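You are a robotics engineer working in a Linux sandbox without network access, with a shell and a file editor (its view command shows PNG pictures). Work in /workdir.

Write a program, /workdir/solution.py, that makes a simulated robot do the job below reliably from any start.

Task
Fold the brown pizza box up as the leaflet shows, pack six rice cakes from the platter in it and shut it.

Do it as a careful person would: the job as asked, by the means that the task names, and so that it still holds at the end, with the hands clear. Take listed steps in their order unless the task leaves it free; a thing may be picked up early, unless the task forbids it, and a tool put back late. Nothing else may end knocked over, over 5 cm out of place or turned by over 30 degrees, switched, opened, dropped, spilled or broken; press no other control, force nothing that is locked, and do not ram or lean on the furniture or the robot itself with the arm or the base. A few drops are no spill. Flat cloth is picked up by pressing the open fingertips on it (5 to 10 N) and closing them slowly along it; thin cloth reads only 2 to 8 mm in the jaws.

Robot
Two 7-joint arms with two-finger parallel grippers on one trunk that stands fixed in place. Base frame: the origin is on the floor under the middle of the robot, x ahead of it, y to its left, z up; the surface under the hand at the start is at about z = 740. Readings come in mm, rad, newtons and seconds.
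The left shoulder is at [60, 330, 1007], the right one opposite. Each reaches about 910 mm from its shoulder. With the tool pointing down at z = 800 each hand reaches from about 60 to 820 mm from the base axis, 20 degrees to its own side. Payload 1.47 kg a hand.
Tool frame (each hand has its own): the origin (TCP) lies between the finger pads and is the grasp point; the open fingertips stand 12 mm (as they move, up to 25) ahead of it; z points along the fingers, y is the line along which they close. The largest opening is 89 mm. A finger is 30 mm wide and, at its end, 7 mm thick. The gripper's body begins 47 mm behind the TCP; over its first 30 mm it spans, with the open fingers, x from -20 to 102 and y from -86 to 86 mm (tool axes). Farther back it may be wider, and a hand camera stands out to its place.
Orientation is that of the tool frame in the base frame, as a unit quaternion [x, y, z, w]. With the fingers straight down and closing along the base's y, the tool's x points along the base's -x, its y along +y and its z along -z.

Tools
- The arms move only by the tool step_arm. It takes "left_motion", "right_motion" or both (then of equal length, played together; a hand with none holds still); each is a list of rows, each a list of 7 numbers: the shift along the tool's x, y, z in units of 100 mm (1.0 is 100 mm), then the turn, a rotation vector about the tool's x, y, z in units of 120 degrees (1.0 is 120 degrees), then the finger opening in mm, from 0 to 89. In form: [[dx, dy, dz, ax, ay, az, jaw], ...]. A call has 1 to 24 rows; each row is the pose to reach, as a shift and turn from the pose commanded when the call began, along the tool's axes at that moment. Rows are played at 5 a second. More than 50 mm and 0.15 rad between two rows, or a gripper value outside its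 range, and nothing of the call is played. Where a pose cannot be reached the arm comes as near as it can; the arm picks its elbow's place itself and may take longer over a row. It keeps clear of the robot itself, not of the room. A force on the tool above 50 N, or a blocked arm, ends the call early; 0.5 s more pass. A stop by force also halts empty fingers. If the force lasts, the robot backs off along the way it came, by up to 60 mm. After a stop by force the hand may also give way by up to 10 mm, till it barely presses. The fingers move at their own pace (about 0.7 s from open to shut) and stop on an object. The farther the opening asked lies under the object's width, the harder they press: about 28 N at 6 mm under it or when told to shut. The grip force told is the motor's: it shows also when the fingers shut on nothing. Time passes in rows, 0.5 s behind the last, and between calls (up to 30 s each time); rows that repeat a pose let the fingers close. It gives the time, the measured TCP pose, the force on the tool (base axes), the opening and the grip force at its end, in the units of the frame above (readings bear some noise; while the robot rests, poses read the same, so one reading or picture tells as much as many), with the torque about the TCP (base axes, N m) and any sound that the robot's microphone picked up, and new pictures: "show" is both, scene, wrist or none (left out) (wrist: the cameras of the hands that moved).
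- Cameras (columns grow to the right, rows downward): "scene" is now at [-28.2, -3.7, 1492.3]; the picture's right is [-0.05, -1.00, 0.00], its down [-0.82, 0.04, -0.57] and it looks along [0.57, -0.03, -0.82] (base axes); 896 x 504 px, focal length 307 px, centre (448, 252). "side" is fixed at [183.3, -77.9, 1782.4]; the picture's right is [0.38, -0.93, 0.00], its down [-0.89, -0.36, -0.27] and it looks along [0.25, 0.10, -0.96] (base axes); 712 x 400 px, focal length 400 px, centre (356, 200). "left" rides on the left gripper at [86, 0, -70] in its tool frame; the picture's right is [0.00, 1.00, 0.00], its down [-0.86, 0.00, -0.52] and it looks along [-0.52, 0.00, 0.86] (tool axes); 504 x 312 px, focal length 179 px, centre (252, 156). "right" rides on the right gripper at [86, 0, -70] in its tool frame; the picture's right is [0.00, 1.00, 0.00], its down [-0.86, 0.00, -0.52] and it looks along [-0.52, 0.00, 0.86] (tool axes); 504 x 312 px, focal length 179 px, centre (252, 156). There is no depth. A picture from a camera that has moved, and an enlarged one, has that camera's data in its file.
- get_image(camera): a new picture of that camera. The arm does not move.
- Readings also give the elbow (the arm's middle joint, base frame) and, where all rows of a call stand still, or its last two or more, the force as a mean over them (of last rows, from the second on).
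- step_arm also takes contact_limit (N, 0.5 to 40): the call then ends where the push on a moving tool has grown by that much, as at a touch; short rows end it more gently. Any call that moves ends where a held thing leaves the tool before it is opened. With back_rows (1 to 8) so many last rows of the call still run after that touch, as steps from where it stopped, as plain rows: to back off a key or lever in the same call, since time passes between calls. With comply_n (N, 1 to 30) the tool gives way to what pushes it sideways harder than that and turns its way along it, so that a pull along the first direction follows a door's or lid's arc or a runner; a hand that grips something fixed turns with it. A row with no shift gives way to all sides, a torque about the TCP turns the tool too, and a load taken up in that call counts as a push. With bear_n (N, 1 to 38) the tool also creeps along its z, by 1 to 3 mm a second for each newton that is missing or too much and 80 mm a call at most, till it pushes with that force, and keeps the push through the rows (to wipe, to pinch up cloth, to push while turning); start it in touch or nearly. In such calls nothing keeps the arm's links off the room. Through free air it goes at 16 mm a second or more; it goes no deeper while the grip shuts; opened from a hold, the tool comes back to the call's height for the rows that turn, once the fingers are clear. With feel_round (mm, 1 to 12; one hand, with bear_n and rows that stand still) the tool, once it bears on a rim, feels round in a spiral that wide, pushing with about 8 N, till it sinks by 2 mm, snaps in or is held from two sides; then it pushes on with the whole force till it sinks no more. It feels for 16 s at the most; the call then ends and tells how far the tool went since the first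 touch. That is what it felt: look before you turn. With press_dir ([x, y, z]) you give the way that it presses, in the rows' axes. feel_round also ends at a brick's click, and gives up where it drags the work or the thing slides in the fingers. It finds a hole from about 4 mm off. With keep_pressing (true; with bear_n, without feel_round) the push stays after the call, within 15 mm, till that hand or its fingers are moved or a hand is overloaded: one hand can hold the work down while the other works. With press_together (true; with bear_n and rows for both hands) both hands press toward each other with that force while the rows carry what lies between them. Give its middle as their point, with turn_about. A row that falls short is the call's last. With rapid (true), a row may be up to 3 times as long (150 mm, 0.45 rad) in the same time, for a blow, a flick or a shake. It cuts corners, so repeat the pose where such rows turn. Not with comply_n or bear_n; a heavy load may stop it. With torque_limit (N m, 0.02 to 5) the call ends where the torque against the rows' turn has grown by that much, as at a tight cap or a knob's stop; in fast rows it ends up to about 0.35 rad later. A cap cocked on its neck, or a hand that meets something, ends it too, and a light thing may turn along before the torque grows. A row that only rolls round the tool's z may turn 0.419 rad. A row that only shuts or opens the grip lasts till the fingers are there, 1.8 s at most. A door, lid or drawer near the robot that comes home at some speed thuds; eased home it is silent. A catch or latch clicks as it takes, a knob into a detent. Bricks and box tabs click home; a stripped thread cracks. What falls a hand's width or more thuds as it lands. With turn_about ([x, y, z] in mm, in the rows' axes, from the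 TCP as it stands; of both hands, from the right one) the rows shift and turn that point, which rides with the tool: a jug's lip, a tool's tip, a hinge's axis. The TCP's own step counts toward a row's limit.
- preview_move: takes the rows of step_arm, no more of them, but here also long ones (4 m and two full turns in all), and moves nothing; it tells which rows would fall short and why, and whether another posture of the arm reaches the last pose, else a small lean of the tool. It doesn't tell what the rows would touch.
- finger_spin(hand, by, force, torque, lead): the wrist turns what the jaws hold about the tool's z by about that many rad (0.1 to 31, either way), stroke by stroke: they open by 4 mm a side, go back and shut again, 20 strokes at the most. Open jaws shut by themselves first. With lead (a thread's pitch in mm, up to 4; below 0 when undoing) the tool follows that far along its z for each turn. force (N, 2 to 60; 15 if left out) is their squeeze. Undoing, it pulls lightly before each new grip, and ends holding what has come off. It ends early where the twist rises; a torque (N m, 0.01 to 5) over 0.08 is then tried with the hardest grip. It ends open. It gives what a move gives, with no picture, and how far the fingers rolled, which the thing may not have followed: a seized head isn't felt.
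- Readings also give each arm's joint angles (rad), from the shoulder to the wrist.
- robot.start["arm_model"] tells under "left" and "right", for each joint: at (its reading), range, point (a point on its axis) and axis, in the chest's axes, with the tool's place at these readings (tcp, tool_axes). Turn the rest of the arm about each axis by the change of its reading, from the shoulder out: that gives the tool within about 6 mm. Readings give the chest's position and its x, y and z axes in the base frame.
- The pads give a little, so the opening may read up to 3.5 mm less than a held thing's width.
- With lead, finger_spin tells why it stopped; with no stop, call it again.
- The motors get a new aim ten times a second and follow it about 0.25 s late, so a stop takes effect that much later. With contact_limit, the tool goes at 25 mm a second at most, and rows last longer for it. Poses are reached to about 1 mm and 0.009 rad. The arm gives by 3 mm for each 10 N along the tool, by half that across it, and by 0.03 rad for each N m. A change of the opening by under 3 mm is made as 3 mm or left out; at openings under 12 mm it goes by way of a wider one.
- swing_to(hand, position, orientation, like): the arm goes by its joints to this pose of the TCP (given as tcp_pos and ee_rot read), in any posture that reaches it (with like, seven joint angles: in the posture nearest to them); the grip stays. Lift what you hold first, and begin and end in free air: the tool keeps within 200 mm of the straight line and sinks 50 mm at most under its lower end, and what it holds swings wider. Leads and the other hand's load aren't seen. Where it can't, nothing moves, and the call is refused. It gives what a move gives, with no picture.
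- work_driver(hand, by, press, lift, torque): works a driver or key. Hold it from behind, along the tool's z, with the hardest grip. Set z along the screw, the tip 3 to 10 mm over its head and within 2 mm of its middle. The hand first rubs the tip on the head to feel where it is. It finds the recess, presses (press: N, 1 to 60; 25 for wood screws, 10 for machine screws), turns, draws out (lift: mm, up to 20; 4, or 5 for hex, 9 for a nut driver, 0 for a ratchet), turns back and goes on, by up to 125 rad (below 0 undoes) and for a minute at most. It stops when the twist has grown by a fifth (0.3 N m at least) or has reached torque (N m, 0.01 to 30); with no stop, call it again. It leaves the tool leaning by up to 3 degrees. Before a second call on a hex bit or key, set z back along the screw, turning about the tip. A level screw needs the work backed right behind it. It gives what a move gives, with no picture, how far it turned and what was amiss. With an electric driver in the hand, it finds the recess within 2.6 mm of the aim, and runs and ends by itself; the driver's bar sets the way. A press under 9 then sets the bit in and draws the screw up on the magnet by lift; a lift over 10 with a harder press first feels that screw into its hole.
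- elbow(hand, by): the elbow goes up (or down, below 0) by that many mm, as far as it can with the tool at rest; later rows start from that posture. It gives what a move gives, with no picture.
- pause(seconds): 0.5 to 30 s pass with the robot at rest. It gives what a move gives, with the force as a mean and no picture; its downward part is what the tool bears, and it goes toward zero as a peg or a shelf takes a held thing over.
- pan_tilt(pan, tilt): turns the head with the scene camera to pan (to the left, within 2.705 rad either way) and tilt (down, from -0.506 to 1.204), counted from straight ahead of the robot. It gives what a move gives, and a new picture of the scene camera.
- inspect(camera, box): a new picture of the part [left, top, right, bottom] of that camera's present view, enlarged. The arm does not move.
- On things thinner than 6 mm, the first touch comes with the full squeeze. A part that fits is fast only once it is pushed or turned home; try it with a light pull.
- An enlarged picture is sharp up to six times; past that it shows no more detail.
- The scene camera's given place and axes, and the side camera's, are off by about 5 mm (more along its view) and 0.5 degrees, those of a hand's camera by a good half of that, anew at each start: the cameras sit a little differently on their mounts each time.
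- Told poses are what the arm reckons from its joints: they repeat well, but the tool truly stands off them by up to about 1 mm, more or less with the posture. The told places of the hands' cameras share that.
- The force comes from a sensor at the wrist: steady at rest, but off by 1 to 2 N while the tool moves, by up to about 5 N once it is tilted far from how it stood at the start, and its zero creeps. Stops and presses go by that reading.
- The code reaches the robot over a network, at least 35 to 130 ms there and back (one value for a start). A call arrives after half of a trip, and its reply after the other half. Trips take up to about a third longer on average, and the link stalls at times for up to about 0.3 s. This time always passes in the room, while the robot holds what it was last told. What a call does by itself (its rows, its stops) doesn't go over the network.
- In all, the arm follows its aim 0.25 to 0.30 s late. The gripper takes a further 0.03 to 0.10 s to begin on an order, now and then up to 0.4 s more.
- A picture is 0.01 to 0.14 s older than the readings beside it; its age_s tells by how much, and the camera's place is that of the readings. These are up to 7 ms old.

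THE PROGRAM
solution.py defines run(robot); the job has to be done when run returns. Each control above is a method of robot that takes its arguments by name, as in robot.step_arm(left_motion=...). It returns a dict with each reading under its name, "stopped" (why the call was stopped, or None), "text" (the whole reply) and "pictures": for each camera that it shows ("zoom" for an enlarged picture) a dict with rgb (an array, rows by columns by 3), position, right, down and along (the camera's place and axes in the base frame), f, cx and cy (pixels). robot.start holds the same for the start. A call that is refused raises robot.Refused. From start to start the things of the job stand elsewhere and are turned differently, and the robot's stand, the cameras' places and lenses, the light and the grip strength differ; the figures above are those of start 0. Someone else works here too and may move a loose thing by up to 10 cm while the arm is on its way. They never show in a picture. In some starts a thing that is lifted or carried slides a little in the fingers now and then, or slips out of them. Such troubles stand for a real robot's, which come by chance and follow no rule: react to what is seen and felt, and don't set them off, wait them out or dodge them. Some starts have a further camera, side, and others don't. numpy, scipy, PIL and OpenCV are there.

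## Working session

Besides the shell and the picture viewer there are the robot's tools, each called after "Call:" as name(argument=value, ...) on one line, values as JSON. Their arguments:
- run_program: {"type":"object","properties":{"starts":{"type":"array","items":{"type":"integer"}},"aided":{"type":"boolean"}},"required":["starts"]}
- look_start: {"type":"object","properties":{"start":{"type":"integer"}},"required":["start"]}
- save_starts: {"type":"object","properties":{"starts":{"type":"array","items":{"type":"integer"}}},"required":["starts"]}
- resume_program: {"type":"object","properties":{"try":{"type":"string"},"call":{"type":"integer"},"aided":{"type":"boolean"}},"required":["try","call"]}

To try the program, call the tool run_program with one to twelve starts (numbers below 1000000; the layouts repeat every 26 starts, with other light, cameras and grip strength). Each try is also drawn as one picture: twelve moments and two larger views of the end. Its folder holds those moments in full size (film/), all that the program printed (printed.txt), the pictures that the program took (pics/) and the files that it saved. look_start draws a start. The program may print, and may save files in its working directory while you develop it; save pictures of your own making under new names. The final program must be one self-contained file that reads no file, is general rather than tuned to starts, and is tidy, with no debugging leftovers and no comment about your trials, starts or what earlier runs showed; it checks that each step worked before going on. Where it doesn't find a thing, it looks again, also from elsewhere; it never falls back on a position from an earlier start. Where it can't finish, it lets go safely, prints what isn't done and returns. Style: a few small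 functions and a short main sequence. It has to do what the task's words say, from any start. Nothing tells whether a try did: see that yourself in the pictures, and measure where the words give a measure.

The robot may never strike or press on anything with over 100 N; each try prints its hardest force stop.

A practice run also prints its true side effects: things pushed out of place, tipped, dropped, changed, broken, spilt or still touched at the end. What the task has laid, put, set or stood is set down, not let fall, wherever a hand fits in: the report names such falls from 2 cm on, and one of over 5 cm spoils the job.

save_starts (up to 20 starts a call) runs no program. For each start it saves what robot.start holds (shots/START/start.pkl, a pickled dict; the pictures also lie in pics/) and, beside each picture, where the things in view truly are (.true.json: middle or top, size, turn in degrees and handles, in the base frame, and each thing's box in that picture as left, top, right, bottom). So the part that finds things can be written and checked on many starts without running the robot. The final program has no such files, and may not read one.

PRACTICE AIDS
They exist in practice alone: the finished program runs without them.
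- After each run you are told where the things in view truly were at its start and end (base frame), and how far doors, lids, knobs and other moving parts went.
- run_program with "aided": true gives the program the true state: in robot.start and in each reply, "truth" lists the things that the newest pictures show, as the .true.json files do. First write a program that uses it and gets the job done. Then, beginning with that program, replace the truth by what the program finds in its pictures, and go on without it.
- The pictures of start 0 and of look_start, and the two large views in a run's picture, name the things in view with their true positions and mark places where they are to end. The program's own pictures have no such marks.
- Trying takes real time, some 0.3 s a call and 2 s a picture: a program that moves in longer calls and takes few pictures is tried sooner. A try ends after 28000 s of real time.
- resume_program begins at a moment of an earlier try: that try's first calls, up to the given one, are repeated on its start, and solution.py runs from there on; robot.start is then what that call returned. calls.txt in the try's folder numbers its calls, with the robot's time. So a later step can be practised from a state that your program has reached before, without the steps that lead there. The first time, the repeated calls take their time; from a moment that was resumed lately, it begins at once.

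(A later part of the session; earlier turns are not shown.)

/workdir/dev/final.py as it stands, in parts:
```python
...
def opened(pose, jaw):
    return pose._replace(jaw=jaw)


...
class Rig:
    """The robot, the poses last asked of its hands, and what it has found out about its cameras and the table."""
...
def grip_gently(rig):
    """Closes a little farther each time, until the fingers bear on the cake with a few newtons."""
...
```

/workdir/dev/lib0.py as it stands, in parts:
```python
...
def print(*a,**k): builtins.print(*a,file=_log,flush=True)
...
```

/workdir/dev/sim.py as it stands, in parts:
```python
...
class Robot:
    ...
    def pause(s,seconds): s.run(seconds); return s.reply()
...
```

View /workdir/runs/040_start478/film.png

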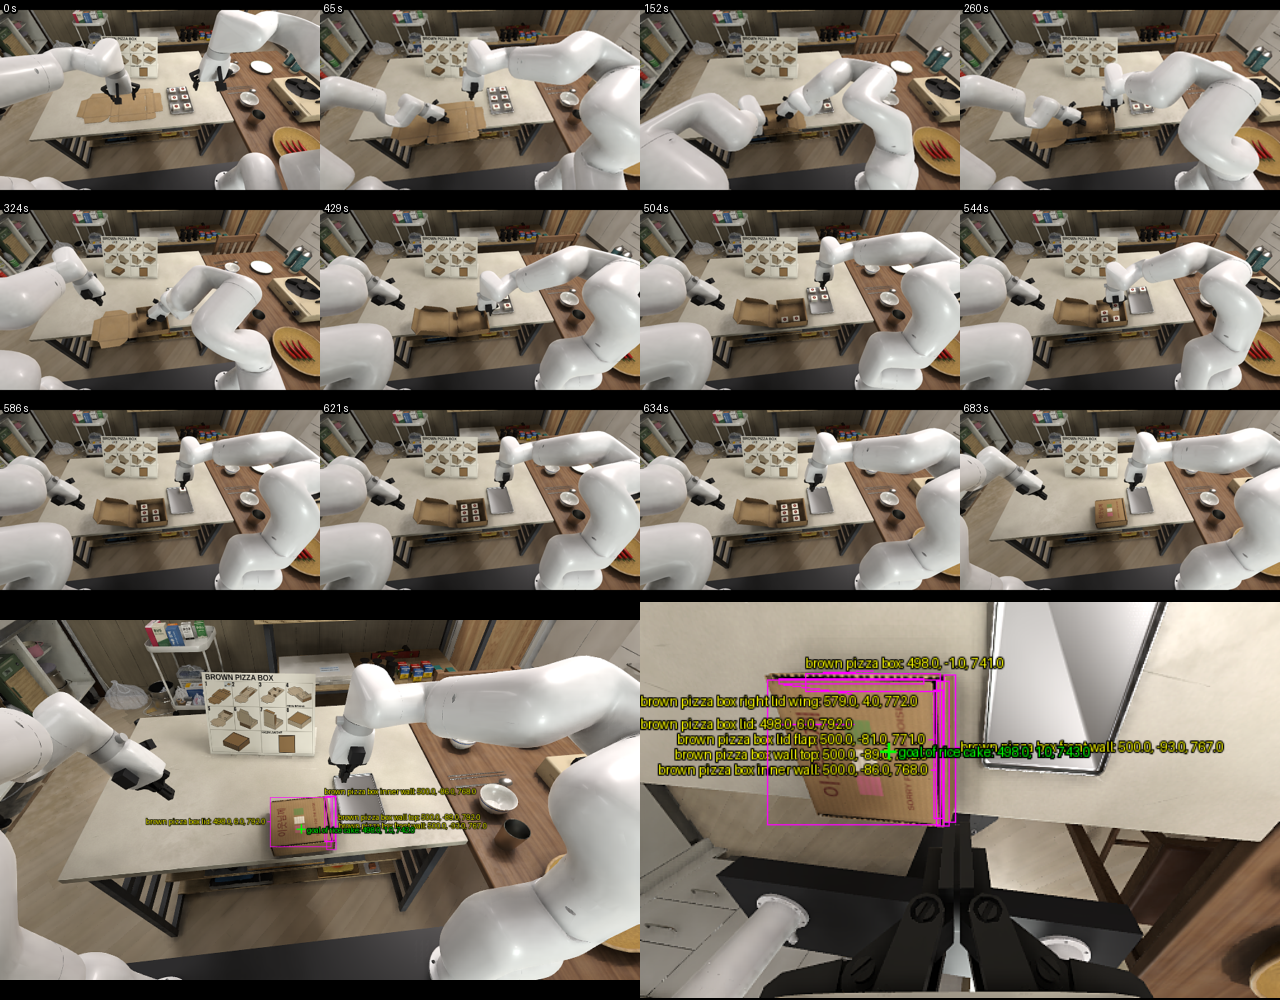

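```bash
cd /workdir/runs; sed -n 225,315p 040_start478/calls.txt | awk '{printf "%s:%s:%s  ", $1,$2,substr($4,1,4)} NR%8==0{print ""}'; echo; echo; sed -n 225,315p 040_start474/calls.txt | awk '{printf "%s:%s:%s  ", $1,$2,substr($4,1,4)} NR%8==0{print ""}'; echo; cat /workdir/dev/dbg2.py; cat /workdir/dev/mv.py
```

```text
225:418.1:step  226:421.8:swin  227:422.8:step  228:422.9:get_  229:422.9:get_  230:423.0:get_  231:428.7:step  232:428.8:get_  
233:428.9:get_  234:428.9:get_  235:433.7:step  236:436.8:step  237:438.2:step  238:439.8:step  239:439.8:get_  240:439.9:get_  
241:439.9:get_  242:445.6:step  243:445.7:get_  244:446.0:get_  245:446.1:get_  246:450.4:get_  247:450.5:get_  248:452.1:step  
249:452.1:get_  250:454.9:step  251:457.1:step  252:458.4:step  253:460.0:step  254:462.4:step  255:462.5:get_  256:462.5:get_  
257:462.6:get_  258:468.0:step  259:470.0:step  260:471.0:step  261:472.0:step  262:474.0:step  263:474.1:get_  264:474.4:get_  
265:474.4:get_  266:478.3:get_  267:478.4:get_  268:480.0:step  269:480.0:get_  270:482.8:step  271:484.9:step  272:486.4:step  
273:488.0:step  274:490.3:step  275:490.4:get_  276:490.5:get_  277:490.5:get_  278:494.5:step  279:496.5:step  280:497.5:step  
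281:498.5:step  282:501.1:step  283:501.1:get_  284:501.2:get_  285:501.3:get_  286:504.2:get_  287:504.3:get_  288:506.6:step  
289:506.6:get_  290:509.4:step  291:511.8:step  292:514.9:step  293:515.0:get_  294:515.0:get_  295:515.1:get_  296:520.0:step  
297:522.0:step  298:523.0:step  299:524.0:step  300:525.8:step  301:525.8:get_  302:525.9:get_  303:525.9:get_  304:529.6:get_  
305:529.7:get_  306:531.3:step  307:531.4:get_  308:534.2:step  309:536.2:step  310:536.9:step  311:538.8:step  312:539.5:step  
313:541.1:step  314:544.3:step  315:544.4:get_  

225:414.4:step  226:418.0:swin  227:419.0:step  228:419.3:get_  229:419.3:get_  230:419.4:get_  231:424.7:step  232:424.7:get_  
233:424.8:get_  234:424.8:get_  235:429.7:step  236:432.1:step  237:433.5:step  238:434.9:step  239:434.9:get_  240:435.0:get_  
241:435.1:get_  242:440.4:step  243:440.5:get_  244:440.5:get_  245:440.6:get_  246:444.7:get_  247:444.7:get_  248:446.3:step  
249:446.4:get_  250:449.4:step  251:451.0:step  252:453.4:step  253:453.4:get_  254:453.5:get_  255:453.5:get_  256:458.9:step  
257:460.9:step  258:461.9:step  259:462.9:step  260:464.9:step  261:464.9:get_  262:465.0:get_  263:465.1:get_  264:469.5:get_  
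265:469.5:get_  266:471.1:step  267:471.2:get_  268:473.9:step  269:475.5:step  270:477.9:step  271:478.0:get_  272:478.0:get_  
273:478.1:get_  274:482.3:step  275:484.4:step  276:485.4:step  277:486.4:step  278:488.1:step  279:488.2:get_  280:488.2:get_  
281:488.3:get_  282:491.4:get_  283:491.5:get_  284:493.1:step  285:493.1:get_  286:495.9:step  287:497.5:step  288:499.9:step  
289:499.9:get_  290:500.0:get_  291:500.1:get_  292:503.9:step  293:505.9:step  294:506.9:step  295:508.0:step  296:509.8:step  
297:509.9:get_  298:510.0:get_  299:510.1:get_  300:513.1:get_  301:513.2:get_  302:515.4:step  303:515.5:get_  304:519.1:step  
305:520.9:step  306:523.3:step  307:523.4:get_  308:523.4:get_  309:523.5:get_  310:528.4:step  311:530.4:step  312:531.4:step  
313:532.5:step  314:534.0:step  315:534.1:get_  


# ================================================================ development only
import builtins, json, traceback, time as _time
np.set_printoptions(precision=1, suppress=True, linewidth=200)
LOCAL = globals().get('LOCAL')
_log = None if LOCAL else open('log.txt', 'w')
def log(*a): builtins.print(*a, file=_log, flush=True)
def keep(name, **d):
    if not LOCAL:
        with open(name, 'a') as f: f.write(json.dumps(d, default=lambda o: o.tolist() if hasattr(o, 'tolist') else list(o)) + '\n')
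NAMES = {'left side': 'near_wall', 'right side': 'far_wall', 'left front ear': 'near_front_ear', 'right front ear': 'far_front_ear', 'left back ear': 'near_back_ear', 'right back ear': 'far_back_ear', 'front wall': 'front_wall', 'wall top': 'wall_top', 'inner wall': 'inner_wall', 'back wall': 'back_wall', 'lid': 'lid', 'lid flap': 'flap', 'left lid wing': 'near_wing', 'right lid wing': 'far_wing'}
def short(k): return ''.join(w[0] for w in k.split('_')).upper().replace('NW', 'N' + k[-4:]).replace('FW', 'F' + k[-4:] if k[1] == 'a' else 'FW') if '_' in k else k
def extra(r): return [l[:200] for l in r['text'].split('\n') if l and not l.startswith(('time_s', 'left_', 'right_', 'chest', 'head', 'left joints', 'right joints', 'stopped', 'stops so far'))] or ''
def truth(r):
    d = {}
    for t in r.get('truth') or []:
        if t['name'] == 'brown pizza box': d.update(x=t['centre'][0], y=t['centre'][1] - 91.5 * (1 - np.cos(np.radians(t['tilt']))), yaw=t['yaw'], floor=t['tilt'])
        elif t['name'].startswith('brown') and 'now' in t: d[NAMES[t['name'][16:]]] = t['now']
    return d
def fmt(d): return ' '.join(f'{short(k)}={v:.0f}' if k != 'yaw' else f'yaw={v:.1f}' for k, v in d.items() if abs(v) > 1.5 or k == 'yaw')
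class Spy:
    def __init__(s, robot): s.r, s.n, s.t, s.seen, s.shots, s.start, s.Refused, s.cakes = robot, 0, 0, {}, [], robot.start, robot.Refused, []
    def __getattr__(s, name):
        def call(**kw):
            s.n += 1
            try: r = getattr(s.r, name)(**kw)
            except s.Refused as e: log('   REFUSED', s.n, name, str(e)[:200]); raise
            s.t = r.get('time_s', s.t)
            if name == 'get_image':
                s.seen.update(truth(r)); s.shots.append(dict(cam=kw['camera'], call=s.n, position=[float(x) for x in r['pictures'][kw['camera']]['position']]))
                s.cakes = [t for t in r.get('truth') or [] if t['name'] == 'rice cake']
            elif r['stopped'] or extra(r) and name != 'swing_to': log(f'   #{s.n} t={s.t}', str(r['stopped'])[:110], extra(r))
            if name == 'step_arm':
                keep('moves.jsonl', n=s.n, t=s.t, rows={k[0]: len(v) for k, v in kw.items() if k.endswith('motion')}, stopped=r['stopped'], **{k: v for k, v in r.items() if k.startswith(('left_', 'right_'))})
            return r
        return call
SPY, _shares = None, []
def wrap(name):
    def deco(f):
        old = globals()[name]; globals()[name] = lambda *a, **k: f(old, *a, **k)
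    return deco
@wrap('fit')
def _(old, *a):
    r = old(*a); _shares.append(r[1]); return r
@wrap('look')
def _(old, rig, box, **angles):
    prior = dict(box); SPY.seen, SPY.shots = {}, []; _shares.clear(); t0 = _time.process_time()
    try: old(rig, box, **angles)
    finally:
        T = SPY.seen
        log(f'  look #{SPY.n} t={SPY.t} cpu={_time.process_time() - t0:.1f}', fmt({k: box[k] for k in ('x', 'y', 'yaw', *angles)}), 'sh', np.array2string(np.array(_shares[-1]), precision=2), 'SEARCHED' * (len(_shares) > 1 + bool(angles)),
            *(['| err', np.array([box[k] - T[k] for k in ('x', 'y', 'yaw')])] if 'x' in T else []), *(['| true', fmt({k: v for k, v in T.items() if k in angles or abs(v - box[k]) > 7 and k in PANELS})] if T else []))
        keep('looks.jsonl', n=SPY.n, t=SPY.t, prior=prior, angles=angles, found=dict(box), shots=SPY.shots, truth=T, tints=rig.tints, mounts=rig.mounts, shares=_shares[-1])
        k = next(iter(angles), None)
        if k in T and abs(T[k] - box[k]) > 9 and globals().get('OVERRIDE'):
            log('  OVERRIDE', k); box.update({k: T[k] for k in angles if k in T})
@wrap('find_cakes')
def _(old, views, *a):
    r = old(views, *a); T = [vec(*t['centre'][:2], t['yaw']) for t in SPY.cakes]
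    def err(c):
        t = min(T, key=lambda t: apart(t, c)); return f'({c[0]-t[0]:.1f},{c[1]-t[1]:.1f},{(c[2]-t[2]+45)%90-45:.0f})'
    log(f'    cakes #{SPY.n}', len(r), ' '.join(f'{c[0]:.0f},{c[1]:.0f}' + (err(c) if T else f',{c[2]:.0f}') for c in r)); return r
@wrap('grip_gently')
def _(old, rig):
    r = old(rig); log('    grip', r, rig.aim['right'].jaw, rig.pose('right').jaw, rig.grip('right')); return r
@wrap('set_down')
def _(old, rig, pose):
    g = rig.grip('right'); r = old(rig, pose); log('    set', r, g); return r
@wrap('bear')
def _(old, rig, hand, *a):
    f = rig.force(hand); old(rig, hand, *a); log('    bear', hand, rig.force(hand) - f)
@wrap('let_go')
def _(old, rig, box):
    log('  LET GO', traceback.format_exc(limit=-4)[-500:].replace('\n', ' ')); old(rig, box)
@wrap('bring')
def _(old, rig, box, shove, **place):
    log('    bring', fmt(place)); old(rig, box, shove, **place)
@wrap('tuck_flap')
def _(old, rig, box):
    go = rig.go
    def spy(hand, *way, **k):
        r = go(hand, *way, **k); log('    tuck', hand, rig.force('left'), rig.force('right')); return r
    rig.go = spy
    try: old(rig, box)
    finally: del rig.go
def _step(i, name, step):
    def f(rig, box):
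        log(f'== {i} {name} #{SPY.n} t={SPY.t}')
        state = dict(i=i, n=SPY.n, box=dict(box), aim={h: (a.p.tolist(), a.R.as_quat().tolist(), float(a.jaw)) for h, a in rig.aim.items()}, **{k: v for k, v in vars(rig).items() if k not in ('robot', 'last', 'aim', 'play', 'go')})
        keep('states.jsonl', **state)
        if LOCAL: SPY.r.keep(i, state)
        if i > globals().get('LAST', 99): raise SystemExit
        ok = step(rig, box)
        if i == 0: log('  ', fmt(box), 'edge', rig.edge, 'sh', np.array2string(np.array(_shares[-1]), precision=2), 'true', fmt(SPY.seen))
        if not ok: log('  FAILED CHECK', name)
        return ok
    return f
STEPS = {name: _step(i, name, step) for i, (name, step) in enumerate(STEPS.items())}
@wrap('run')
def _(old, robot):
    global SPY, STEPS, Rig, Box
    SPY = Spy(robot); S = globals().get('STATE')
    try:
        if S:
            SPY.n = S['n']; rig, box = Rig(SPY), Box(S['box'])
            rig.aim = {h: Pose(vec(*p), Rotation.from_quat(q), j) for h, (p, q, j) in S['aim'].items()}
            for k, v in S.items():
                if k in vars(rig) and k != 'aim': setattr(rig, k, v)
            rig.holding, rig.mounts, rig.platter, rig.packed = set(S['holding']), {k: vec(*v) for k, v in S['mounts'].items()}, [vec(*c) for c in S['platter']], [tuple(p) for p in S['packed']]
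            for name in list(STEPS)[S['i']:]:
                if not attempt(rig, box, STEPS[name]): let_go(rig, box); log('GAVE UP', name); break
        else: old(SPY)
    except SystemExit: pass
    except Exception: log(traceback.format_exc()); raise
    log('END', SPY.t, 'calls', SPY.n)
import sys,json,glob,numpy as np
np.set_printoptions(precision=2,suppress=True,linewidth=200)
d=glob.glob(f'/workdir/runs/{sys.argv[1]}*')[0]; a,b=int(sys.argv[2]),int(sys.argv[3]); hs=sys.argv[4] if len(sys.argv)>4 else 'lr'
for l in map(json.loads,open(d+'/moves.jsonl')):
    if a<=l['n']<=b:
        for h in('left','right'):
            if h[0] in hs and (h[0] in l['rows'] or hs!='lr'):
                print(l['n'],l['t'],h[0],l['rows'].get(h[0]),np.round(l[h+'_tcp_pos']),'F',np.round(l[h+'_wrist_force'],1),'w',l[h+'_gripper_width'],'g',l[h+'_grip_force'],'q',np.array(l[h+'_joint angles']),'el',np.round(l[h+'_elbow']),(l['stopped'] or '')[:30])
```

```bash
cd /workdir/dev; cat > probe_grip.py <<'EOF'


class Tell:
    def __init__(s, robot): s.r, s.start, s.Refused = robot, robot.start, robot.Refused
    def __getattr__(s, name):
        def call(**kw):
            r = getattr(s.r, name)(**kw)
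            if name != 'get_image':
                print(name, [round(x[6], 1) for x in kw.get('right_motion', [])], 't', r['time_s'], 'w', r['right_gripper_width'], 'g', r['right_grip_force'], 'F', r['right_wrist_force'], 'stopped', r['stopped'],
                      [l[:200] for l in r['text'].split('\n') if l and not l.startswith(('time_s', 'left_', 'right_', 'chest', 'head', 'left joints', 'right joints', 'stopped', 'stops so far'))])
            return r
        return call


def run(robot):
    print(robot.start['text'])
    rig = Rig(Tell(robot))
    rig.aim['right'] = opened(rig.aim['right'], 58)
    print(grip_gently(rig))
    rig.robot.pause(seconds=1)
    rig.robot.pause(seconds=1)
EOF
cat final.py probe_grip.py > ../solution.py; grep -h "  grip " /workdir/runs/03[59]_start*/log.txt | awk '{print $2,$3,$4,$5}' | sort | uniq -c | sort -k3,3 -k5,5n | head -120
```

```text
      1 True 38 38.5 4.4
      3 True 41 42.8 2.5
      1 True 41 42.5 2.6
      1 True 41 42.4 2.7
      1 True 41 42.8 2.7
      1 True 41 42.4 2.8
      1 True 41 42.8 2.8
      2 True 41 42.4 2.9
      2 True 41 42.5 2.9
      2 True 41 42.8 2.9
      1 True 41 42.5 3.0
      3 True 41 42.4 3.0
      4 True 41 42.8 3.0
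      5 True 41 42.4 3.1
      5 True 41 42.8 3.1
      1 True 41 42.5 3.2
      1 True 41 42.9 3.2
      2 True 41 42.4 3.2
      8 True 41 42.8 3.2
      2 True 41 42.5 3.3
      3 True 41 42.8 3.3
      5 True 41 42.4 3.3
      1 True 41 42.7 3.4
      2 True 41 42.5 3.4
      3 True 41 42.4 3.4
      5 True 41 42.8 3.4
      1 True 41 42.5 3.5
      2 True 41 42.9 3.5
      3 True 41 42.4 3.5
      4 True 41 42.8 3.5
      1 True 41 42.2 3.6
      4 True 41 42.4 3.6
      4 True 41 42.8 3.6
      1 True 41 42.7 3.7
      1 True 41 42.9 3.7
      4 True 41 42.4 3.7
      4 True 41 42.8 3.7
      1 True 41 42.4 3.8
      1 True 41 42.7 3.8
      1 True 41 42.9 3.8
      2 True 41 42.5 3.8
      3 True 41 42.8 3.8
      1 True 41 42.4 3.9
      1 True 41 42.7 3.9
      1 True 41 42.9 3.9
      2 True 41 42.5 3.9
      1 True 41 42.2 4.0
      1 True 41 42.4 4.0
      1 True 41 42.7 4.0
      1 True 41 42.9 4.0
      4 True 41 42.8 4.0
      1 True 41 42.9 4.1
      2 True 41 42.5 4.1
      1 True 41 42.4 4.2
      1 True 41 42.7 4.2
      1 True 41 42.9 4.2
      1 True 41 41.9 4.3
      1 True 41 42.2 4.3
      1 True 41 42.4 4.3
      2 True 41 42.9 4.3
      1 True 41 41.9 4.4
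      1 True 41 42.2 4.4
      1 True 41 42.5 4.5
      1 True 41 41.9 4.6
      1 True 41 42.4 4.7
      2 True 41 41.9 4.7
      1 True 41 42.6 4.8
      1 True 41 42.4 5.2
      1 True 41 42.6 5.2
      1 True 41 42.2 5.7
      1 True 41 42.4 5.7
      1 True 41 42.6 5.8
      1 True 41 42.4 5.9
      1 True 41 42.4 6.0
      1 True 41 42.6 6.0
      1 True 41 41.6 8.9
      1 True 41 41.4 20.8
```

Call:
resume_program(try="040_start478", call=250)

```text
start 478: the program ran to its end; ended at 459 s after 3 calls; force stops 0; side effects: rice cake is still touched; picture: runs/041_start478/film.png
truly, at the start (base frame, mm): brown pizza box middle [600.0, 116.0, 741.0], turned 0.0 degrees; rice cake middle [600.0, -168.0, 758.0], turned -94.0 degrees; brown pizza box inside top [600.0, 118.0, 743.0], turned 0.0 degrees; rice cake middle [525.0, -168.0, 758.0], turned -87.0 degrees; rice cake middle [675.0, -242.0, 758.0], turned -89.0 degrees; rice cake middle [525.0, -242.0, 758.0], turned -87.0 degrees; rice cake middle [600.0, -242.0, 758.0], turned -94.0 degrees; rice cake middle [675.0, -168.0, 758.0], turned -89.0 degrees; brown pizza box left side middle [488.0, 116.0, 741.0], turned to 0.0 degrees (shut 90.0, open 0.0); brown pizza box left back ear middle [489.0, 233.0, 741.0], turned to 0.0 degrees (shut 90.0, open 0.0); brown pizza box left front ear middle [488.0, -1.0, 741.0], turned to -0.0 degrees (shut 90.0, open 0.0); brown pizza box back wall middle [600.0, 233.0, 741.0], turned to -0.0 degrees (shut 90.0, open 0.0); brown pizza box front wall middle [600.0, 0.0, 741.0], turned to -0.0 degrees (shut 90.0, open 0.0); brown pizza box wall top middle [600.0, -29.0, 741.0], turned to -0.0 degrees (shut 90.0, open 0.0); brown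 pizza box left lid wing middle [498.0, 348.0, 741.0], turned to 0.0 degrees (shut 90.0, open 0.0); brown pizza box inner wall middle [600.0, -57.0, 741.0], turned to 0.0 degrees (shut 90.0, open 0.0)
truly, at the end (base frame, mm): brown pizza box middle [499.0, -2.0, 741.0], turned 0.0 degrees; rice cake middle [600.0, -168.0, 758.0], turned -94.0 degrees; brown pizza box inside top [499.0, 0.0, 743.0], turned 0.0 degrees; rice cake middle [525.0, -165.0, 758.0], turned -87.0 degrees; rice cake middle [675.0, -242.0, 758.0], turned -89.0 degrees; rice cake middle [525.0, -242.0, 758.0], turned -87.0 degrees; rice cake middle [600.0, -242.0, 758.0], turned -94.0 degrees; rice cake middle [675.0, -168.0, 758.0], turned -89.0 degrees; brown pizza box front wall middle [500.0, -94.0, 767.0], turned to 89.5 degrees (shut 90.0, open 0.0); brown pizza box wall top middle [500.0, -91.0, 792.0], turned to 81.9 degrees (shut 90.0, open 0.0); brown pizza box right front ear middle [557.0, -90.0, 767.0], turned to 89.6 degrees (shut 90.0, open 0.0); brown pizza box inner wall middle [500.0, -87.0, 768.0], turned to 97.2 degrees (shut 90.0, open 0.0); platter middle [600.0, -205.0, 746.0], turned -90.0 degrees; brown pizza box left front ear middle [442.0, -91.0, 767.0], turned to 89.6 degrees (shut 90.0, open 0.0); brown pizza box lid flap middle [499.0, 303.0, 843.0], turned to 53.2 degrees (shut 90.0, open 0.0); brown pizza box right side middle [587.0, -2.0, 767.0], turned to 88.8 degrees (shut 90.0, open 0.0)
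truly, parts that move: brown pizza box left side turns from 90 (shut) to 0 (open) degrees: 0 at the start, 0 to 145.9 on the way, 88.8 at the end; brown pizza box left back ear turns from 90 (shut) to 0 (open) degrees: 0 at the start, -27 to 169.9 on the way, 91.1 at the end; brown pizza box left front ear turns from 90 (shut) to 0 (open) degrees: -0 at the start, -27 to 171.5 on the way, 89.6 at the end; brown pizza box back wall turns from 90 (shut) to 0 (open) degrees: -0 at the start, -0 to 85.6 on the way, 22.5 at the end; brown pizza box front wall turns from 90 (shut) to 0 (open) degrees: -0 at the start, -0 to 90.7 on the way, 89.5 at the end; brown pizza box wall top turns from 90 (shut) to 0 (open) degrees: -0 at the start, -0 to 98.1 on the way, 81.9 at the end; brown pizza box left lid wing turns from 90 (shut) to 0 (open) degrees: 0 at the start, 0 to 172 on the way, 94.6 at the end; brown pizza box inner wall turns from 90 (shut) to 0 (open) degrees: 0 at the start, 0 to 110.4 on the way, 97.2 at the end
time_s: 453.7
left_tcp_pos: [442.9, 337.0, 961.1]
left_ee_rot: [0.982, 0.019, 0.004, 0.188]
left_wrist_force: [0.4, -0.6, -0.9]
left_wrist_torque: [0.06, 0.06, -0.02]
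left_gripper_width: 0.0
left_grip_force: 22.6
left_joint angles: [1.726, 0.508, -2.108, 2.285, 0.784, 1.405, -0.686]
left_elbow: [86.2, 205.9, 1276.1]
right_tcp_pos: [525.7, -165.5, 777.2]
right_ee_rot: [1.0, 0.024, 0.0, 0.001]
right_wrist_force: [-0.3, 0.2, 0.1]
right_wrist_torque: [-0.01, -0.03, 0.02]
right_gripper_width: 58.0
right_grip_force: 0.0
right_joint angles: [-0.094, 0.421, 0.438, 2.14, -0.297, 0.639, 0.503]
right_elbow: [224.0, -323.0, 1254.9]
right joints allow a turn about the tool's z of: [3.491, -4.014]
chest position: [0.2, -0.0, 1007.0]
chest axes: [[1.0, 0.0, 0.0], [0.0, 1.0, 0.0], [0.0, 0.0, 1.0]]
head pan, tilt: [-0.099, 0.871]
step_arm [48.0, 41.0, 41.0] t 455.5 w 42.1 g 5.6 F [-0.4, 0.0, 0.4] stopped None []
True
pause [] t 457.0 w 42.1 g 5.4 F [-0.2, 0.0, 0.5] stopped None []
pause [] t 458.6 w 42.1 g 5.1 F [-0.2, -0.2, 0.5] stopped None []
```

```bash
cd /workdir; ls runs | tail -3; grep -n "  grip " runs/03[3-9]_start*/log.txt | awk '$4!=41 || $6>6.1 || $3!="True"'; cat > dev/probe_show.py <<'EOF'
def run(robot):
    print("\n".join(l for l in robot.start["text"].split("\n") if not l.startswith(("left_", "chest", "head"))))
    for _ in range(2):
        r = robot.pause(seconds=0.5)
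        print(r["time_s"], r["right_gripper_width"], r["right_grip_force"])
EOF
cp dev/probe_show.py solution.py
```

```text
040_start478
040_start479
041_start478
runs/035_start243/log.txt:87:    grip True 41 41.6 8.9
runs/035_start245/log.txt:100:    grip True 38 38.5 4.4
runs/039_start440/log.txt:97:    grip True 41 41.4 20.8
```

Call:
resume_program(try="040_start478", call=251)

```text
start 478: the program ran to its end; ended at 458 s after 2 calls; force stops 0; side effects: rice cake is still touched; picture: runs/042_start478/film.png
truly, at the start (base frame, mm): brown pizza box middle [600.0, 116.0, 741.0], turned 0.0 degrees; rice cake middle [600.0, -168.0, 758.0], turned -94.0 degrees; brown pizza box inside top [600.0, 118.0, 743.0], turned 0.0 degrees; rice cake middle [525.0, -168.0, 758.0], turned -87.0 degrees; rice cake middle [675.0, -242.0, 758.0], turned -89.0 degrees; rice cake middle [525.0, -242.0, 758.0], turned -87.0 degrees; rice cake middle [600.0, -242.0, 758.0], turned -94.0 degrees; rice cake middle [675.0, -168.0, 758.0], turned -89.0 degrees; brown pizza box left side middle [488.0, 116.0, 741.0], turned to 0.0 degrees (shut 90.0, open 0.0); brown pizza box left back ear middle [489.0, 233.0, 741.0], turned to 0.0 degrees (shut 90.0, open 0.0); brown pizza box left front ear middle [488.0, -1.0, 741.0], turned to -0.0 degrees (shut 90.0, open 0.0); brown pizza box back wall middle [600.0, 233.0, 741.0], turned to -0.0 degrees (shut 90.0, open 0.0); brown pizza box front wall middle [600.0, 0.0, 741.0], turned to -0.0 degrees (shut 90.0, open 0.0); brown pizza box wall top middle [600.0, -29.0, 741.0], turned to -0.0 degrees (shut 90.0, open 0.0); brown pizza box left lid wing middle [498.0, 348.0, 741.0], turned to 0.0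 degrees (shut 90.0, open 0.0); brown pizza box inner wall middle [600.0, -57.0, 741.0], turned to 0.0 degrees (shut 90.0, open 0.0)
truly, at the end (base frame, mm): brown pizza box middle [499.0, -2.0, 741.0], turned 0.0 degrees; rice cake middle [600.0, -168.0, 758.0], turned -94.0 degrees; brown pizza box inside top [499.0, 0.0, 743.0], turned 0.0 degrees; rice cake middle [525.0, -165.0, 758.0], turned -87.0 degrees; rice cake middle [675.0, -242.0, 758.0], turned -89.0 degrees; rice cake middle [525.0, -242.0, 758.0], turned -87.0 degrees; rice cake middle [600.0, -242.0, 758.0], turned -94.0 degrees; rice cake middle [675.0, -168.0, 758.0], turned -89.0 degrees; brown pizza box front wall middle [500.0, -94.0, 767.0], turned to 89.5 degrees (shut 90.0, open 0.0); brown pizza box wall top middle [500.0, -91.0, 792.0], turned to 81.9 degrees (shut 90.0, open 0.0); brown pizza box right front ear middle [557.0, -90.0, 767.0], turned to 89.6 degrees (shut 90.0, open 0.0); brown pizza box inner wall middle [500.0, -87.0, 768.0], turned to 97.2 degrees (shut 90.0, open 0.0); platter middle [600.0, -205.0, 746.0], turned -90.0 degrees; brown pizza box lid flap middle [499.0, 303.0, 843.0], turned to 53.2 degrees (shut 90.0, open 0.0); brown pizza box right side middle [587.0, -2.0, 767.0], turned to 88.8 degrees (shut 90.0, open 0.0); brown pizza box left lid wing middle [418.0, 212.0, 811.0], turned to 94.6 degrees (shut 90.0, open 0.0)
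truly, parts that move: brown pizza box left side turns from 90 (shut) to 0 (open) degrees: 0 at the start, 0 to 0 on the way, 0 at the end; brown pizza box left back ear turns from 90 (shut) to 0 (open) degrees: 0 at the start, 0 to 0 on the way, 0 at the end; brown pizza box left front ear turns from 90 (shut) to 0 (open) degrees: -0 at the start, -0 to -0 on the way, -0 at the end; brown pizza box back wall turns from 90 (shut) to 0 (open) degrees: -0 at the start, -0 to -0 on the way, -0 at the end; brown pizza box front wall turns from 90 (shut) to 0 (open) degrees: -0 at the start, -0 to 89.5 on the way, 89.5 at the end; brown pizza box wall top turns from 90 (shut) to 0 (open) degrees: -0 at the start, -0 to 81.9 on the way, 81.9 at the end; brown pizza box left lid wing turns from 90 (shut) to 0 (open) degrees: 0 at the start, 0 to 94.6 on the way, 94.6 at the end; brown pizza box inner wall turns from 90 (shut) to 0 (open) degrees: 0 at the start, 0 to 97.2 on the way, 97.2 at the end
time_s: 456.0
right_tcp_pos: [525.7, -165.3, 777.8]
right_ee_rot: [1.0, 0.026, 0.0, 0.001]
right_wrist_force: [-0.3, -0.1, 0.0]
right_mean force: [-0.27, 0.03, 0.27]
right_wrist_torque: [0.02, -0.02, 0.0]
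right_gripper_width: 43.9
right_grip_force: 0.1
right_joint angles: [-0.094, 0.419, 0.44, 2.14, -0.297, 0.641, 0.497]
right_elbow: [224.0, -323.1, 1255.1]
right joints allow a turn about the tool's z of: [3.491, -4.014]
stopped in row 3 (right hand): the held thing left the tool; the commanded pose is now the measured one
457.0 50.7 1.4
458.1 41.6 0.4
```

```bash
cd /workdir/runs; for r in 035_start243:87 035_start245:100 039_start440:97; do d=${r%:*}; n=${r#*:}; echo "--- $d"; sed -n "$((n-5)),$((n+4))p" $d/log.txt | cut -c1-220; done; echo; grep -n "left the tool" 03[3-9]_start*/log.txt | cut -c1-170 | head -60
```

```text
--- 035_start243
    grip True 41 42.4 3.1
   #278 t=492.2 stopped in row 3 (right hand): the force on the tool changed by as much as was asked; the commanded pose now l 
    set True 3.6
    cakes #283 6 576,-167(0.8,1.0,-1) 576,-241(0.8,1.0,0) 402,-37(-0.2,-0.0,-2) 401,32(-0.2,-0.0,-1) 353,-38(-0.2,-0.0,0) 353,32(0.8,-0.0,-1)
    cakes #285 2 575,-167(-0.2,1.0,1) 576,-241(0.8,1.0,2)
    grip True 41 41.6 8.9
    set True 4.8
    cakes #295 6 576,-241(0.8,1.0,0) 451,32(0.8,-0.0,-1) 403,-37(0.8,-0.0,-2) 401,32(-0.2,-0.0,-1) 353,-38(-0.2,-0.0,-0) 352,32(-0.2,-0.0,-1)
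    cakes #297 4 575,-241(-0.2,1.0,1) 400,33(-1.2,1.0,-3) 352,33(-0.2,1.0,-3) 402,-36(-0.2,1.0,-5)
    grip True 41 42.4 3.9
--- 035_start245
    set True 3.6
    cakes #314 6 425,-291(0.0,1.2,-1) 453,10(2.0,-1.8,1) 406,9(3.0,-1.8,-0) 455,-60(2.0,-1.8,-2) 355,-55(0.0,3.2,-1) 354,14(0.0,2.2,-0)
    cakes #316 0 
    cakes #320 6 426,-291(1.0,1.2,-0) 453,10(2.0,-1.8,1) 406,10(3.0,-0.8,-0) 455,-59(2.0,-0.8,-1) 355,-56(0.0,2.2,-1) 354,14(0.0,2.2,0)
    cakes #322 1 424,-290(-1.0,2.2,-1)
    grip True 38 38.5 4.4
    set True 4.1
    cakes #334 6 453,10(2.0,-1.8,0) 406,10(3.0,-0.8,-0) 455,-60(2.0,-1.8,-1) 355,-56(0.0,2.2,-1) 354,14(0.0,2.2,0) 403,-56(0.0,3.2,-0)
    cakes #337 6 455,-60(2.0,-1.8,2) 405,-60(2.0,-0.8,-1) 357,9(3.0,-2.8,0) 403,13(0.0,2.2,-1) 355,-56(0.0,2.2,-1) 451,13(0.0,1.2,0)
  look #341 t=567.9 cpu=1.0 x=404 y=-26 yaw=-0.1 sh [0.74 0.98 0.98]  | err [ 0.8  0.9 -0.1] | true 
--- 039_start440
   #323 t=563.0 stopped in row 3 (right hand): the force on the tool changed by as much as was asked; the commanded pose now l 
    set True 6.3
  look #329 t=567.7 cpu=4.3 x=400 y=-29 yaw=0.3 sh [0.72 0.92 0.95] SEARCHED | err [0.  0.2 0.3] | true 
    cakes #331 6 576,-217(0.5,0.7,-0) 501,-217(0.5,0.7,0) 502,-291(1.5,0.7,2) 577,-290(1.5,1.7,1) 351,-61(0.5,-0.3,0) 348,9(-0.5,-1.3,-0)
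    cakes #333 5 576,-217(0.5,0.7,-1) 503,-290(2.5,1.7,3) 502,-217(1.5,0.7,2) 350,7(1.5,-3.3,-1) 576,-290(0.5,1.7,1)
    grip True 41 41.4 20.8
  look #339 t=581.6 cpu=4.8 x=401 y=-29 yaw=0.6 sh [0.74 0.84 0.84] SEARCHED | err [ 1.4 -0.1  0.6] | true 
    set True 4.8
  look #347 t=593.8 cpu=4.4 x=400 y=-29 yaw=0.3 sh [0.72 0.92 0.95] SEARCHED | err [-0.1  0.2  0.3] | true 
    cakes #349 6 576,-217(0.5,0.7,-1) 502,-291(1.5,0.7,2) 577,-290(1.5,1.7,1) 399,9(0.5,-1.3,-0) 351,-62(0.5,-1.3,-1) 349,9(0.5,-1.3,0)

035_start222/log.txt:35:   #108 t=223.0 stopped in row 18 (right hand): the held thing left the tool; the commanded pose is now the measured one 
035_start234/log.txt:80:   #257 t=466.9 stopped in row 6 (right hand): the held thing left the tool; the commanded pose is now the measured one 
035_start239/log.txt:35:   #111 t=216.3 stopped in row 5 (right hand): the held thing left the tool; the commanded pose is now the measured one 
035_start251/log.txt:39:   #122 t=245.0 stopped in row 5 (right hand): the held thing left the tool; the commanded pose is now the measured one 
035_start253/log.txt:47:   #153 t=290.4 stopped in row 8 (left hand): the held thing left the tool; the commanded pose is now the measured one 
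035_start253/log.txt:48:   #155 t=293.9 stopped in row 4 (left hand): the held thing left the tool; the commanded pose is now the measured one 
035_start257/log.txt:43:   #139 t=267.2 stopped in row 5 (right hand): the held thing left the tool; the commanded pose is now the measured one 
039_start418/log.txt:42:   #138 t=263.3 stopped in row 18 (right hand): the held thing left the tool; the commanded pose is now the measured one 
039_start447/log.txt:41:   #138 t=260.9 stopped in row 5 (right hand): the held thing left the tool; the commanded pose is now the measured one 
039_start448/log.txt:41:   #141 t=271.9 stopped in row 4 (right hand): the held thing left the tool; the commanded pose is now the measured one 
039_start450/log.txt:41:   #136 t=249.1 stopped in row 17 (right hand): the held thing left the tool; the commanded pose is now the measured one 
```

```bash
cd /workdir/runs; python - <<'EOF'
import glob,re
# durations of the calls between the sink (after a single get_image) and the lift, in clean and logging runs
for d in sorted(glob.glob('03[68]_start*')+glob.glob('040_start*')+glob.glob('039_start*')+glob.glob('035_start*')):
    L=[l.split() for l in open(d+'/calls.txt')]
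    k=''.join('g' if l[3]=='get_image' else 's' if l[3]=='step_arm' else 'o' for l in L); t=[float(l[1]) for l in L]
    out=[]
    for m in re.finditer(r'(?<=sg)s{3,}',k):
        i=m.start()
        if t[i]>380: out.append('/'.join(f'{t[j]-t[j-1]:.1f}' for j in range(i+1,min(m.end()-1,i+7 if d[:3]=='040' or d[:3]=='039' else i+3))))
    print(d,' | '.join(out))
EOF
```

```text
035_start210 1.4/2.4 | 1.6/2.4 | 2.4/2.4 | 2.4/3.4 | 1.4/2.3 | 1.6/2.3
035_start222 1.7/2.7 | 1.5/2.5 | 1.7/2.5 | 1.4/2.5 | 1.8/2.5 | 1.5/2.5
035_start234 1.5/2.7 | 1.6/1.5 | 1.4/2.5 | 1.6/2.2 | 1.6/2.5 | 1.6/2.4 | 1.5/2.4
035_start237 1.9/2.4 | 1.5/2.7 | 1.8/3.2 | 1.9/2.6 | 1.7/2.5 | 2.2/2.5
035_start239 1.7/2.5 | 1.4/2.4 | 1.4/2.5 | 1.4/2.4 | 1.6/2.5 | 1.6/2.4
035_start241 1.7/2.7 | 1.7/2.5 | 1.4/2.5 | 1.4/2.5 | 1.5/2.6 | 1.7/2.4
035_start243 1.6/2.6 | 1.4/2.4 | 1.4/2.4 | 1.4/2.4 | 1.4/2.4 | 1.4/2.5
035_start245 1.7/2.4 | 1.7/2.6 | 1.4/2.9 | 2.5/2.8 | 1.7/2.6 | 1.6/1.7
035_start249 1.6/2.4 | 1.4/2.4 | 1.6/2.4 | 1.6/2.3 | 2.2/2.5 | 1.6/2.5
035_start251 1.5/3.2 | 1.4/2.4 | 1.4/2.6 | 1.6/2.5 | 2.5/2.8 | 1.5/2.8
035_start253 1.7/2.4 | 1.4/2.4 | 1.7/2.4 | 1.6/2.4 | 2.4/3.2 | 2.2/2.5
035_start257 1.4/2.4 | 1.7/2.5 | 1.4/2.4 | 1.6/2.7 | 1.4/2.4 | 1.6/2.3
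036_start261 1.5/2.4 | 1.9/2.4 | 2.3/2.6 | 1.6/2.4 | 1.4/2.5 | 1.6/3.2
036_start264 1.8/2.4 | 1.6/2.6 | 1.6/2.5 | 1.6/2.0 | 1.4/2.4 | 1.6/3.2
036_start266 1.6/2.5 | 1.8/2.5 | 1.5/2.5 | 1.7/2.4 | 1.7/2.6 | 1.7/2.5
036_start268 1.6/2.9 | 1.5/2.4 | 1.5/2.5 | 1.5/2.6 | 1.7/2.6 | 1.7/2.5
036_start270 1.4/2.4 | 1.6/2.4 | 2.0/2.4 | 2.4/2.4 | 1.4/2.4 | 1.6/3.2
036_start272 1.6/2.4 | 1.4/2.4 | 1.6/2.4 | 2.4/2.4 | 1.4/2.4 | 2.4/2.4
036_start273 1.7/2.6 | 1.5/2.5 | 1.6/2.5 | 1.6/2.5 | 2.5/1.6 | 1.3 | 1.6/1.7 | 1.7/2.6
036_start276 1.4/2.8 | 2.0/2.8 | 1.4/2.8 | 1.6/2.8 | 2.6/2.8 | 1.9/2.9
036_start278 2.3/1.5 | 1.9/2.5 | 1.6/2.5 | 1.8/2.5 | 1.4/3.1 | 1.5/3.2
036_start280 1.4/2.5 | 1.6/2.4 | 1.4/2.8 | 1.5/2.6 | 1.5/3.2 | 2.3/2.6
036_start281 
036_start282 1.3/2.5 | 1.4/2.4 | 1.6/2.4 | 1.6/2.4 | 1.5/2.3 | 1.4/2.4
038_start401 1.6/3.2 | 1.6/2.0 | 1.4/2.7 | 1.6/2.6 | 1.6/2.6 | 1.4/2.6
038_start406 2.1/2.8 | 2.2/1.7 | 1.4/2.9 | 1.4/2.8 | 2.4/2.8 | 2.1/0.8
038_start411 1.5/2.8 | 1.4/2.9 | 1.6/2.8 | 2.2/3.1 | 1.4/2.9 | 1.6/2.4
038_start414 1.4/2.4 | 1.5/3.2 | 1.8/2.5 | 1.4/2.7 | 2.3/2.7 | 2.2/2.7
038_start416 2.2/2.5 | 1.7/2.4 | 1.7/2.4 | 2.5/2.5 | 1.7/2.4 | 1.4/2.5
038_start418 1.7/2.4 | 1.7/2.4 | 1.7/2.4 | 1.7/2.5 | 1.6/2.5 | 1.4/2.6 | 1.5/2.5 | 1.7/2.5 | 1.4/2.6 | 1.8 | 1.9 | 2.1/3.3 | 1.4/3.0 | 2.3/3.4 | 1.6/2.9 | 1.6/2.9
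038_start420 2.0/2.4 | 1.7/2.5 | 1.4/2.5 | 1.4/2.1 | 1.6/2.5 | 1.4/2.5
038_start423 1.6/2.5 | 1.4/2.2 | 1.7/2.3 | 1.8/2.4 | 1.6/2.5 | 2.4/2.4
038_start425 1.6/2.4 | 1.4/2.4 | 1.5/2.2 | 1.6/3.1 | 1.5/2.4 | 2.2/2.4
038_start429 1.6/2.5 | 1.4/2.4 | 1.6/2.4 | 1.6/2.4 | 1.6/2.5 | 1.7/2.4
038_start433 1.6/2.6 | 1.4/2.5 | 1.4/2.7 | 1.6/2.6 | 1.6/2.6 | 2.3/2.6
038_start435 1.7/3.2 | 1.4/2.5 | 1.7/3.2 | 1.6/2.5 | 1.6/2.6 | 1.7/3.2
039_start418 2.4 | 1.7 | 1.5 | 2.7 | 1.4 | 1.7 | 1.5
039_start437 1.4 | 1.6 | 1.6 | 1.6 | 2.3 | 1.5
039_start440 1.8 | 1.4 | 2.0 | 1.6 | 1.4 | 2.1
039_start442 1.4 | 1.5 | 1.4 | 1.7 | 2.3 | 1.6
039_start444 1.4 | 1.8 | 1.6 | 1.7 | 1.4 | 1.4
039_start445 1.5 | 1.5 | 1.6 | 1.7 | 1.4 | 1.4
039_start447 1.6 | 1.4 | 1.7 | 1.6 | 1.7 | 1.6
039_start448 1.7 | 1.4 | 1.6 | 1.6 | 1.4 | 1.6
039_start450 1.6 | 1.6 | 1.4 | 1.6 | 1.4 | 1.6
039_start452 1.7 | 1.4 | 1.5 | 2.2 | 1.7 | 1.7
039_start454 1.7 | 1.4 | 1.3 | 1.8 | 1.6 | 1.6
039_start457 1.6 | 1.4 | 1.6 | 1.4 | 1.4 | 1.6
040_start468 1.6 | 1.6 | 1.6 | 1.4 | 2.0 | 1.6/1.5/1.6 | 1.4
040_start469 1.7 | 1.6 | 2.4 | 1.6 | 1.5 | 1.6
040_start470 1.6 | 1.4 | 1.6 | 1.4 | 2.4 | 1.6
040_start471 2.3 | 1.6 | 1.6 | 1.6 | 1.4 | 1.5
040_start472 1.6 | 1.5 | 1.4 | 1.4 | 1.5 | 1.4
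040_start473 1.5 | 1.4 | 1.6 | 1.4 | 2.4 | 1.5
040_start474 1.6 | 1.6 | 1.6 | 1.8 | 1.6 | 1.6
040_start475 1.5 | 1.6 | 1.6 | 1.4 | 1.6 | 1.4
040_start476 1.4 | 1.6 | 1.4 | 1.6 | 1.6 | 1.6
040_start477 1.6 | 1.4 | 1.6 | 1.4 | 1.6 | 2.7
040_start478 2.2/1.3/1.6 | 2.1/1.5/1.6 | 2.4 | 2.0/0.7/1.9/0.7/1.6 | 2.3/0.8/1.6 | 2.3/0.8/1.9/0.7/1.6
040_start479 1.7 | 1.7 | 1.5 | 1.7 | 1.5 | 1.7
```

```bash
cd /workdir; python dev/mv.py 035_start234 250 262 r | cut -c1-110; echo; python dev/mv.py 039_start440 333 343 r | cut -c1-110; echo; python dev/mv.py 035_start245 322 331 r | cut -c1-110; echo; python - <<'EOF'
import glob,json,numpy as np
rows=[]
for d in sorted(glob.glob('/workdir/runs/03[59]_start*')):
    M=[json.loads(l) for l in open(d+'/moves.jsonl')]
    for a,b,c in zip(M,M[1:],M[2:]):
        if a['right_gripper_width']>55 and b['rows'].get('r')==3 and 36<b['right_gripper_width']<48 and b['t']>380:
            rows.append((round(b['t']-a['t'],1),b['right_gripper_width'],b['right_grip_force'],c['right_gripper_width'],c['right_grip_force'],d[-3:]))
for r in sorted(rows)[-32:]: print(r)
print(len(rows))
EOF
```

```text
250 459.3 r 7 [ 474. -205.  910.] F [ 0.3  0.5 -0.5] w 0.0 g 13.9 q [-0.49 -0.07  0.77  2.27  0.06  0.92  0.24
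253 461.0 r 3 [ 423. -241.  827.] F [ 0.7  0.6 -0.1] w 58.0 g 0.0 q [-0.47 -0.1   0.72  2.58  0.11  0.64  0.09
255 463.8 r 5 [ 425. -240.  777.] F [ 0.1  0.8 -0.4] w 58.0 g 0.0 q [-0.48  0.1   0.7   2.6  -0.14  0.47  0.28
256 465.4 r 3 [ 424. -240.  777.] F [ 0.3  0.5 -0.1] w 42.4 g 3.3 q [-0.48  0.1   0.7   2.6  -0.15  0.47  0.28
257 466.9 r 9 [ 393. -152.  841.] F [ 0.5  0.6 -0.7] w 41.1 g 0.1 q [-0.44 -0.16  0.94  2.55  0.2   0.7   0.31
258 469.1 r 4 [354. -40. 841.] F [ 0.3  0.2 -0.3] w 41.1 g 0.0 q [-0.36  0.04  1.14  2.43 -0.05  0.7   0.82] e
259 471.5 r 5 [ 474. -205.  910.] F [ 0.4  0.4 -0.5] w 0.0 g 16.1 q [-0.54 -0.08  0.82  2.27  0.07  0.92  0.24
262 474.1 r 3 [ 500. -168.  828.] F [ 0.8  0.6 -0.7] w 58.0 g 0.0 q [-0.46  0.3   0.82  2.21 -0.32  0.75  0.66

334 577.0 r 5 [ 501. -216.  778.] F [ 0.2 -0.2  0. ] w 58.1 g 0.1 q [-0.44  0.37  0.68  2.28 -0.4   0.61  0.58
335 579.0 r 3 [ 501. -216.  778.] F [ 0.5 -0.2  0.1] w 41.4 g 20.8 q [-0.44  0.36  0.68  2.28 -0.4   0.61  0.5
336 581.6 r 10 [399.  10. 841.] F [ 0.5 -0.9 -0.8] w 42.6 g 4.8 q [-0.08  0.33  0.89  2.16 -0.35  0.8   1.04] 
340 587.7 r 2 [399.  10. 814.] F [ 0.3 -0.3 -0.6] w 42.6 g 4.3 q [-0.02  0.39  0.83  2.17 -0.43  0.74  1.09] e
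341 589.8 r 3 [399.  10. 777.] F [ 0.  -0.5 -0.6] w 42.6 g 4.0 q [ 0.04  0.47  0.75  2.18 -0.52  0.67  1.15] e
342 590.8 r 1 [399.  10. 777.] F [ 0.  -0.4 -0.1] w 52.1 g 0.0 q [ 0.04  0.47  0.75  2.18 -0.52  0.67  1.15] e
343 591.8 r 2 [398.  10. 842.] F [ 0.6 -0.6 -0.3] w 52.1 g 0.0 q [-0.08  0.33  0.9   2.16 -0.36  0.8   1.04] e

323 547.1 r 5 [ 424. -290.  777.] F [ 0.1  0.5 -0.1] w 58.0 g 0.0 q [-0.34  0.06  0.43  2.62 -0.06  0.46 -1.45
324 548.7 r 3 [ 424. -290.  777.] F [ 0.   0.4 -0.1] w 41.1 g 0.0 q [-0.34  0.06  0.43  2.62 -0.06  0.46 -1.45
325 550.4 r 3 [ 424. -290.  777.] F [0.  0.6 0. ] w 39.5 g 1.0 q [-0.34  0.06  0.43  2.62 -0.06  0.46 -1.45] e
326 552.0 r 3 [ 424. -290.  777.] F [-0.2  0.5  0.1] w 38.5 g 4.4 q [-0.34  0.06  0.43  2.62 -0.06  0.46 -1.45
327 555.5 r 14 [404. -58. 841.] F [ 0.3  0.5 -0.5] w 38.5 g 4.1 q [-0.2   0.14  0.88  2.33 -0.16  0.73  0.79] 
328 557.3 r 2 [404. -58. 814.] F [ 0.1  0.4 -0.5] w 38.5 g 4.5 q [-0.16  0.22  0.83  2.35 -0.27  0.66  0.87] e
329 559.4 r 3 [404. -58. 778.] F [ 0.3  0.3 -0.3] w 38.5 g 4.5 q [-0.09  0.33  0.73  2.35 -0.41  0.58  0.97] e
330 560.4 r 1 [404. -58. 778.] F [0.2 0.3 0.1] w 49.1 g 0.1 q [-0.09  0.33  0.73  2.35 -0.41  0.58  0.97] el [
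331 561.5 r 2 [404. -58. 841.] F [ 0.1  0.2 -0.1] w 49.1 g 0.1 q [-0.19  0.13  0.86  2.33 -0.15  0.73  0.79] e

(1.7, 42.8, 3.1, 42.8, 3.5, '447')
(1.7, 42.8, 3.2, 42.8, 2.9, '241')
(1.7, 42.8, 3.2, 42.8, 3.2, '445')
(1.7, 42.8, 3.2, 42.8, 3.6, '253')
(1.7, 42.8, 3.4, 42.8, 3.3, '447')
(1.7, 42.8, 3.6, 42.8, 3.9, '241')
(1.7, 42.8, 3.7, 42.8, 2.8, '444')
(1.7, 42.8, 4.0, 42.8, 3.3, '241')
(1.7, 42.9, 3.9, 42.9, 3.9, '222')
(1.7, 42.9, 4.2, 42.9, 3.7, '222')
(1.8, 42.4, 5.7, 42.4, 5.7, '237')
(1.8, 42.6, 5.8, 42.6, 6.5, '440')
(1.8, 42.8, 2.7, 42.8, 2.8, '454')
(1.8, 42.8, 3.1, 42.8, 3.3, '444')
(1.8, 42.9, 4.0, 42.4, 4.9, '222')
(1.9, 42.4, 5.2, 42.4, 4.6, '237')
(1.9, 42.8, 4.0, 42.4, 4.6, '237')
(2.0, 41.4, 20.8, 42.6, 4.8, '440')
(2.1, 42.6, 4.8, 42.6, 4.9, '440')
(2.2, 42.4, 3.4, 42.4, 3.5, '249')
(2.2, 42.4, 3.4, 42.4, 3.7, '452')
(2.2, 42.8, 3.5, 42.8, 3.8, '253')
(2.2, 42.8, 3.8, 42.4, 5.0, '237')
(2.3, 42.8, 2.5, 42.8, 2.5, '442')
(2.3, 42.8, 4.0, 42.5, 2.9, '437')
(2.4, 42.4, 2.7, 42.4, 3.0, '210')
(2.4, 42.8, 3.6, 42.4, 3.1, '210')
(2.4, 42.8, 3.8, 42.8, 4.5, '253')
(2.4, 42.9, 3.5, 42.4, 4.0, '418')
(2.5, 42.2, 4.4, 42.2, 4.5, '251')
(2.5, 42.4, 3.3, 42.4, 3.3, '245')
(2.7, 42.4, 3.3, 42.4, 3.0, '418')
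145
```

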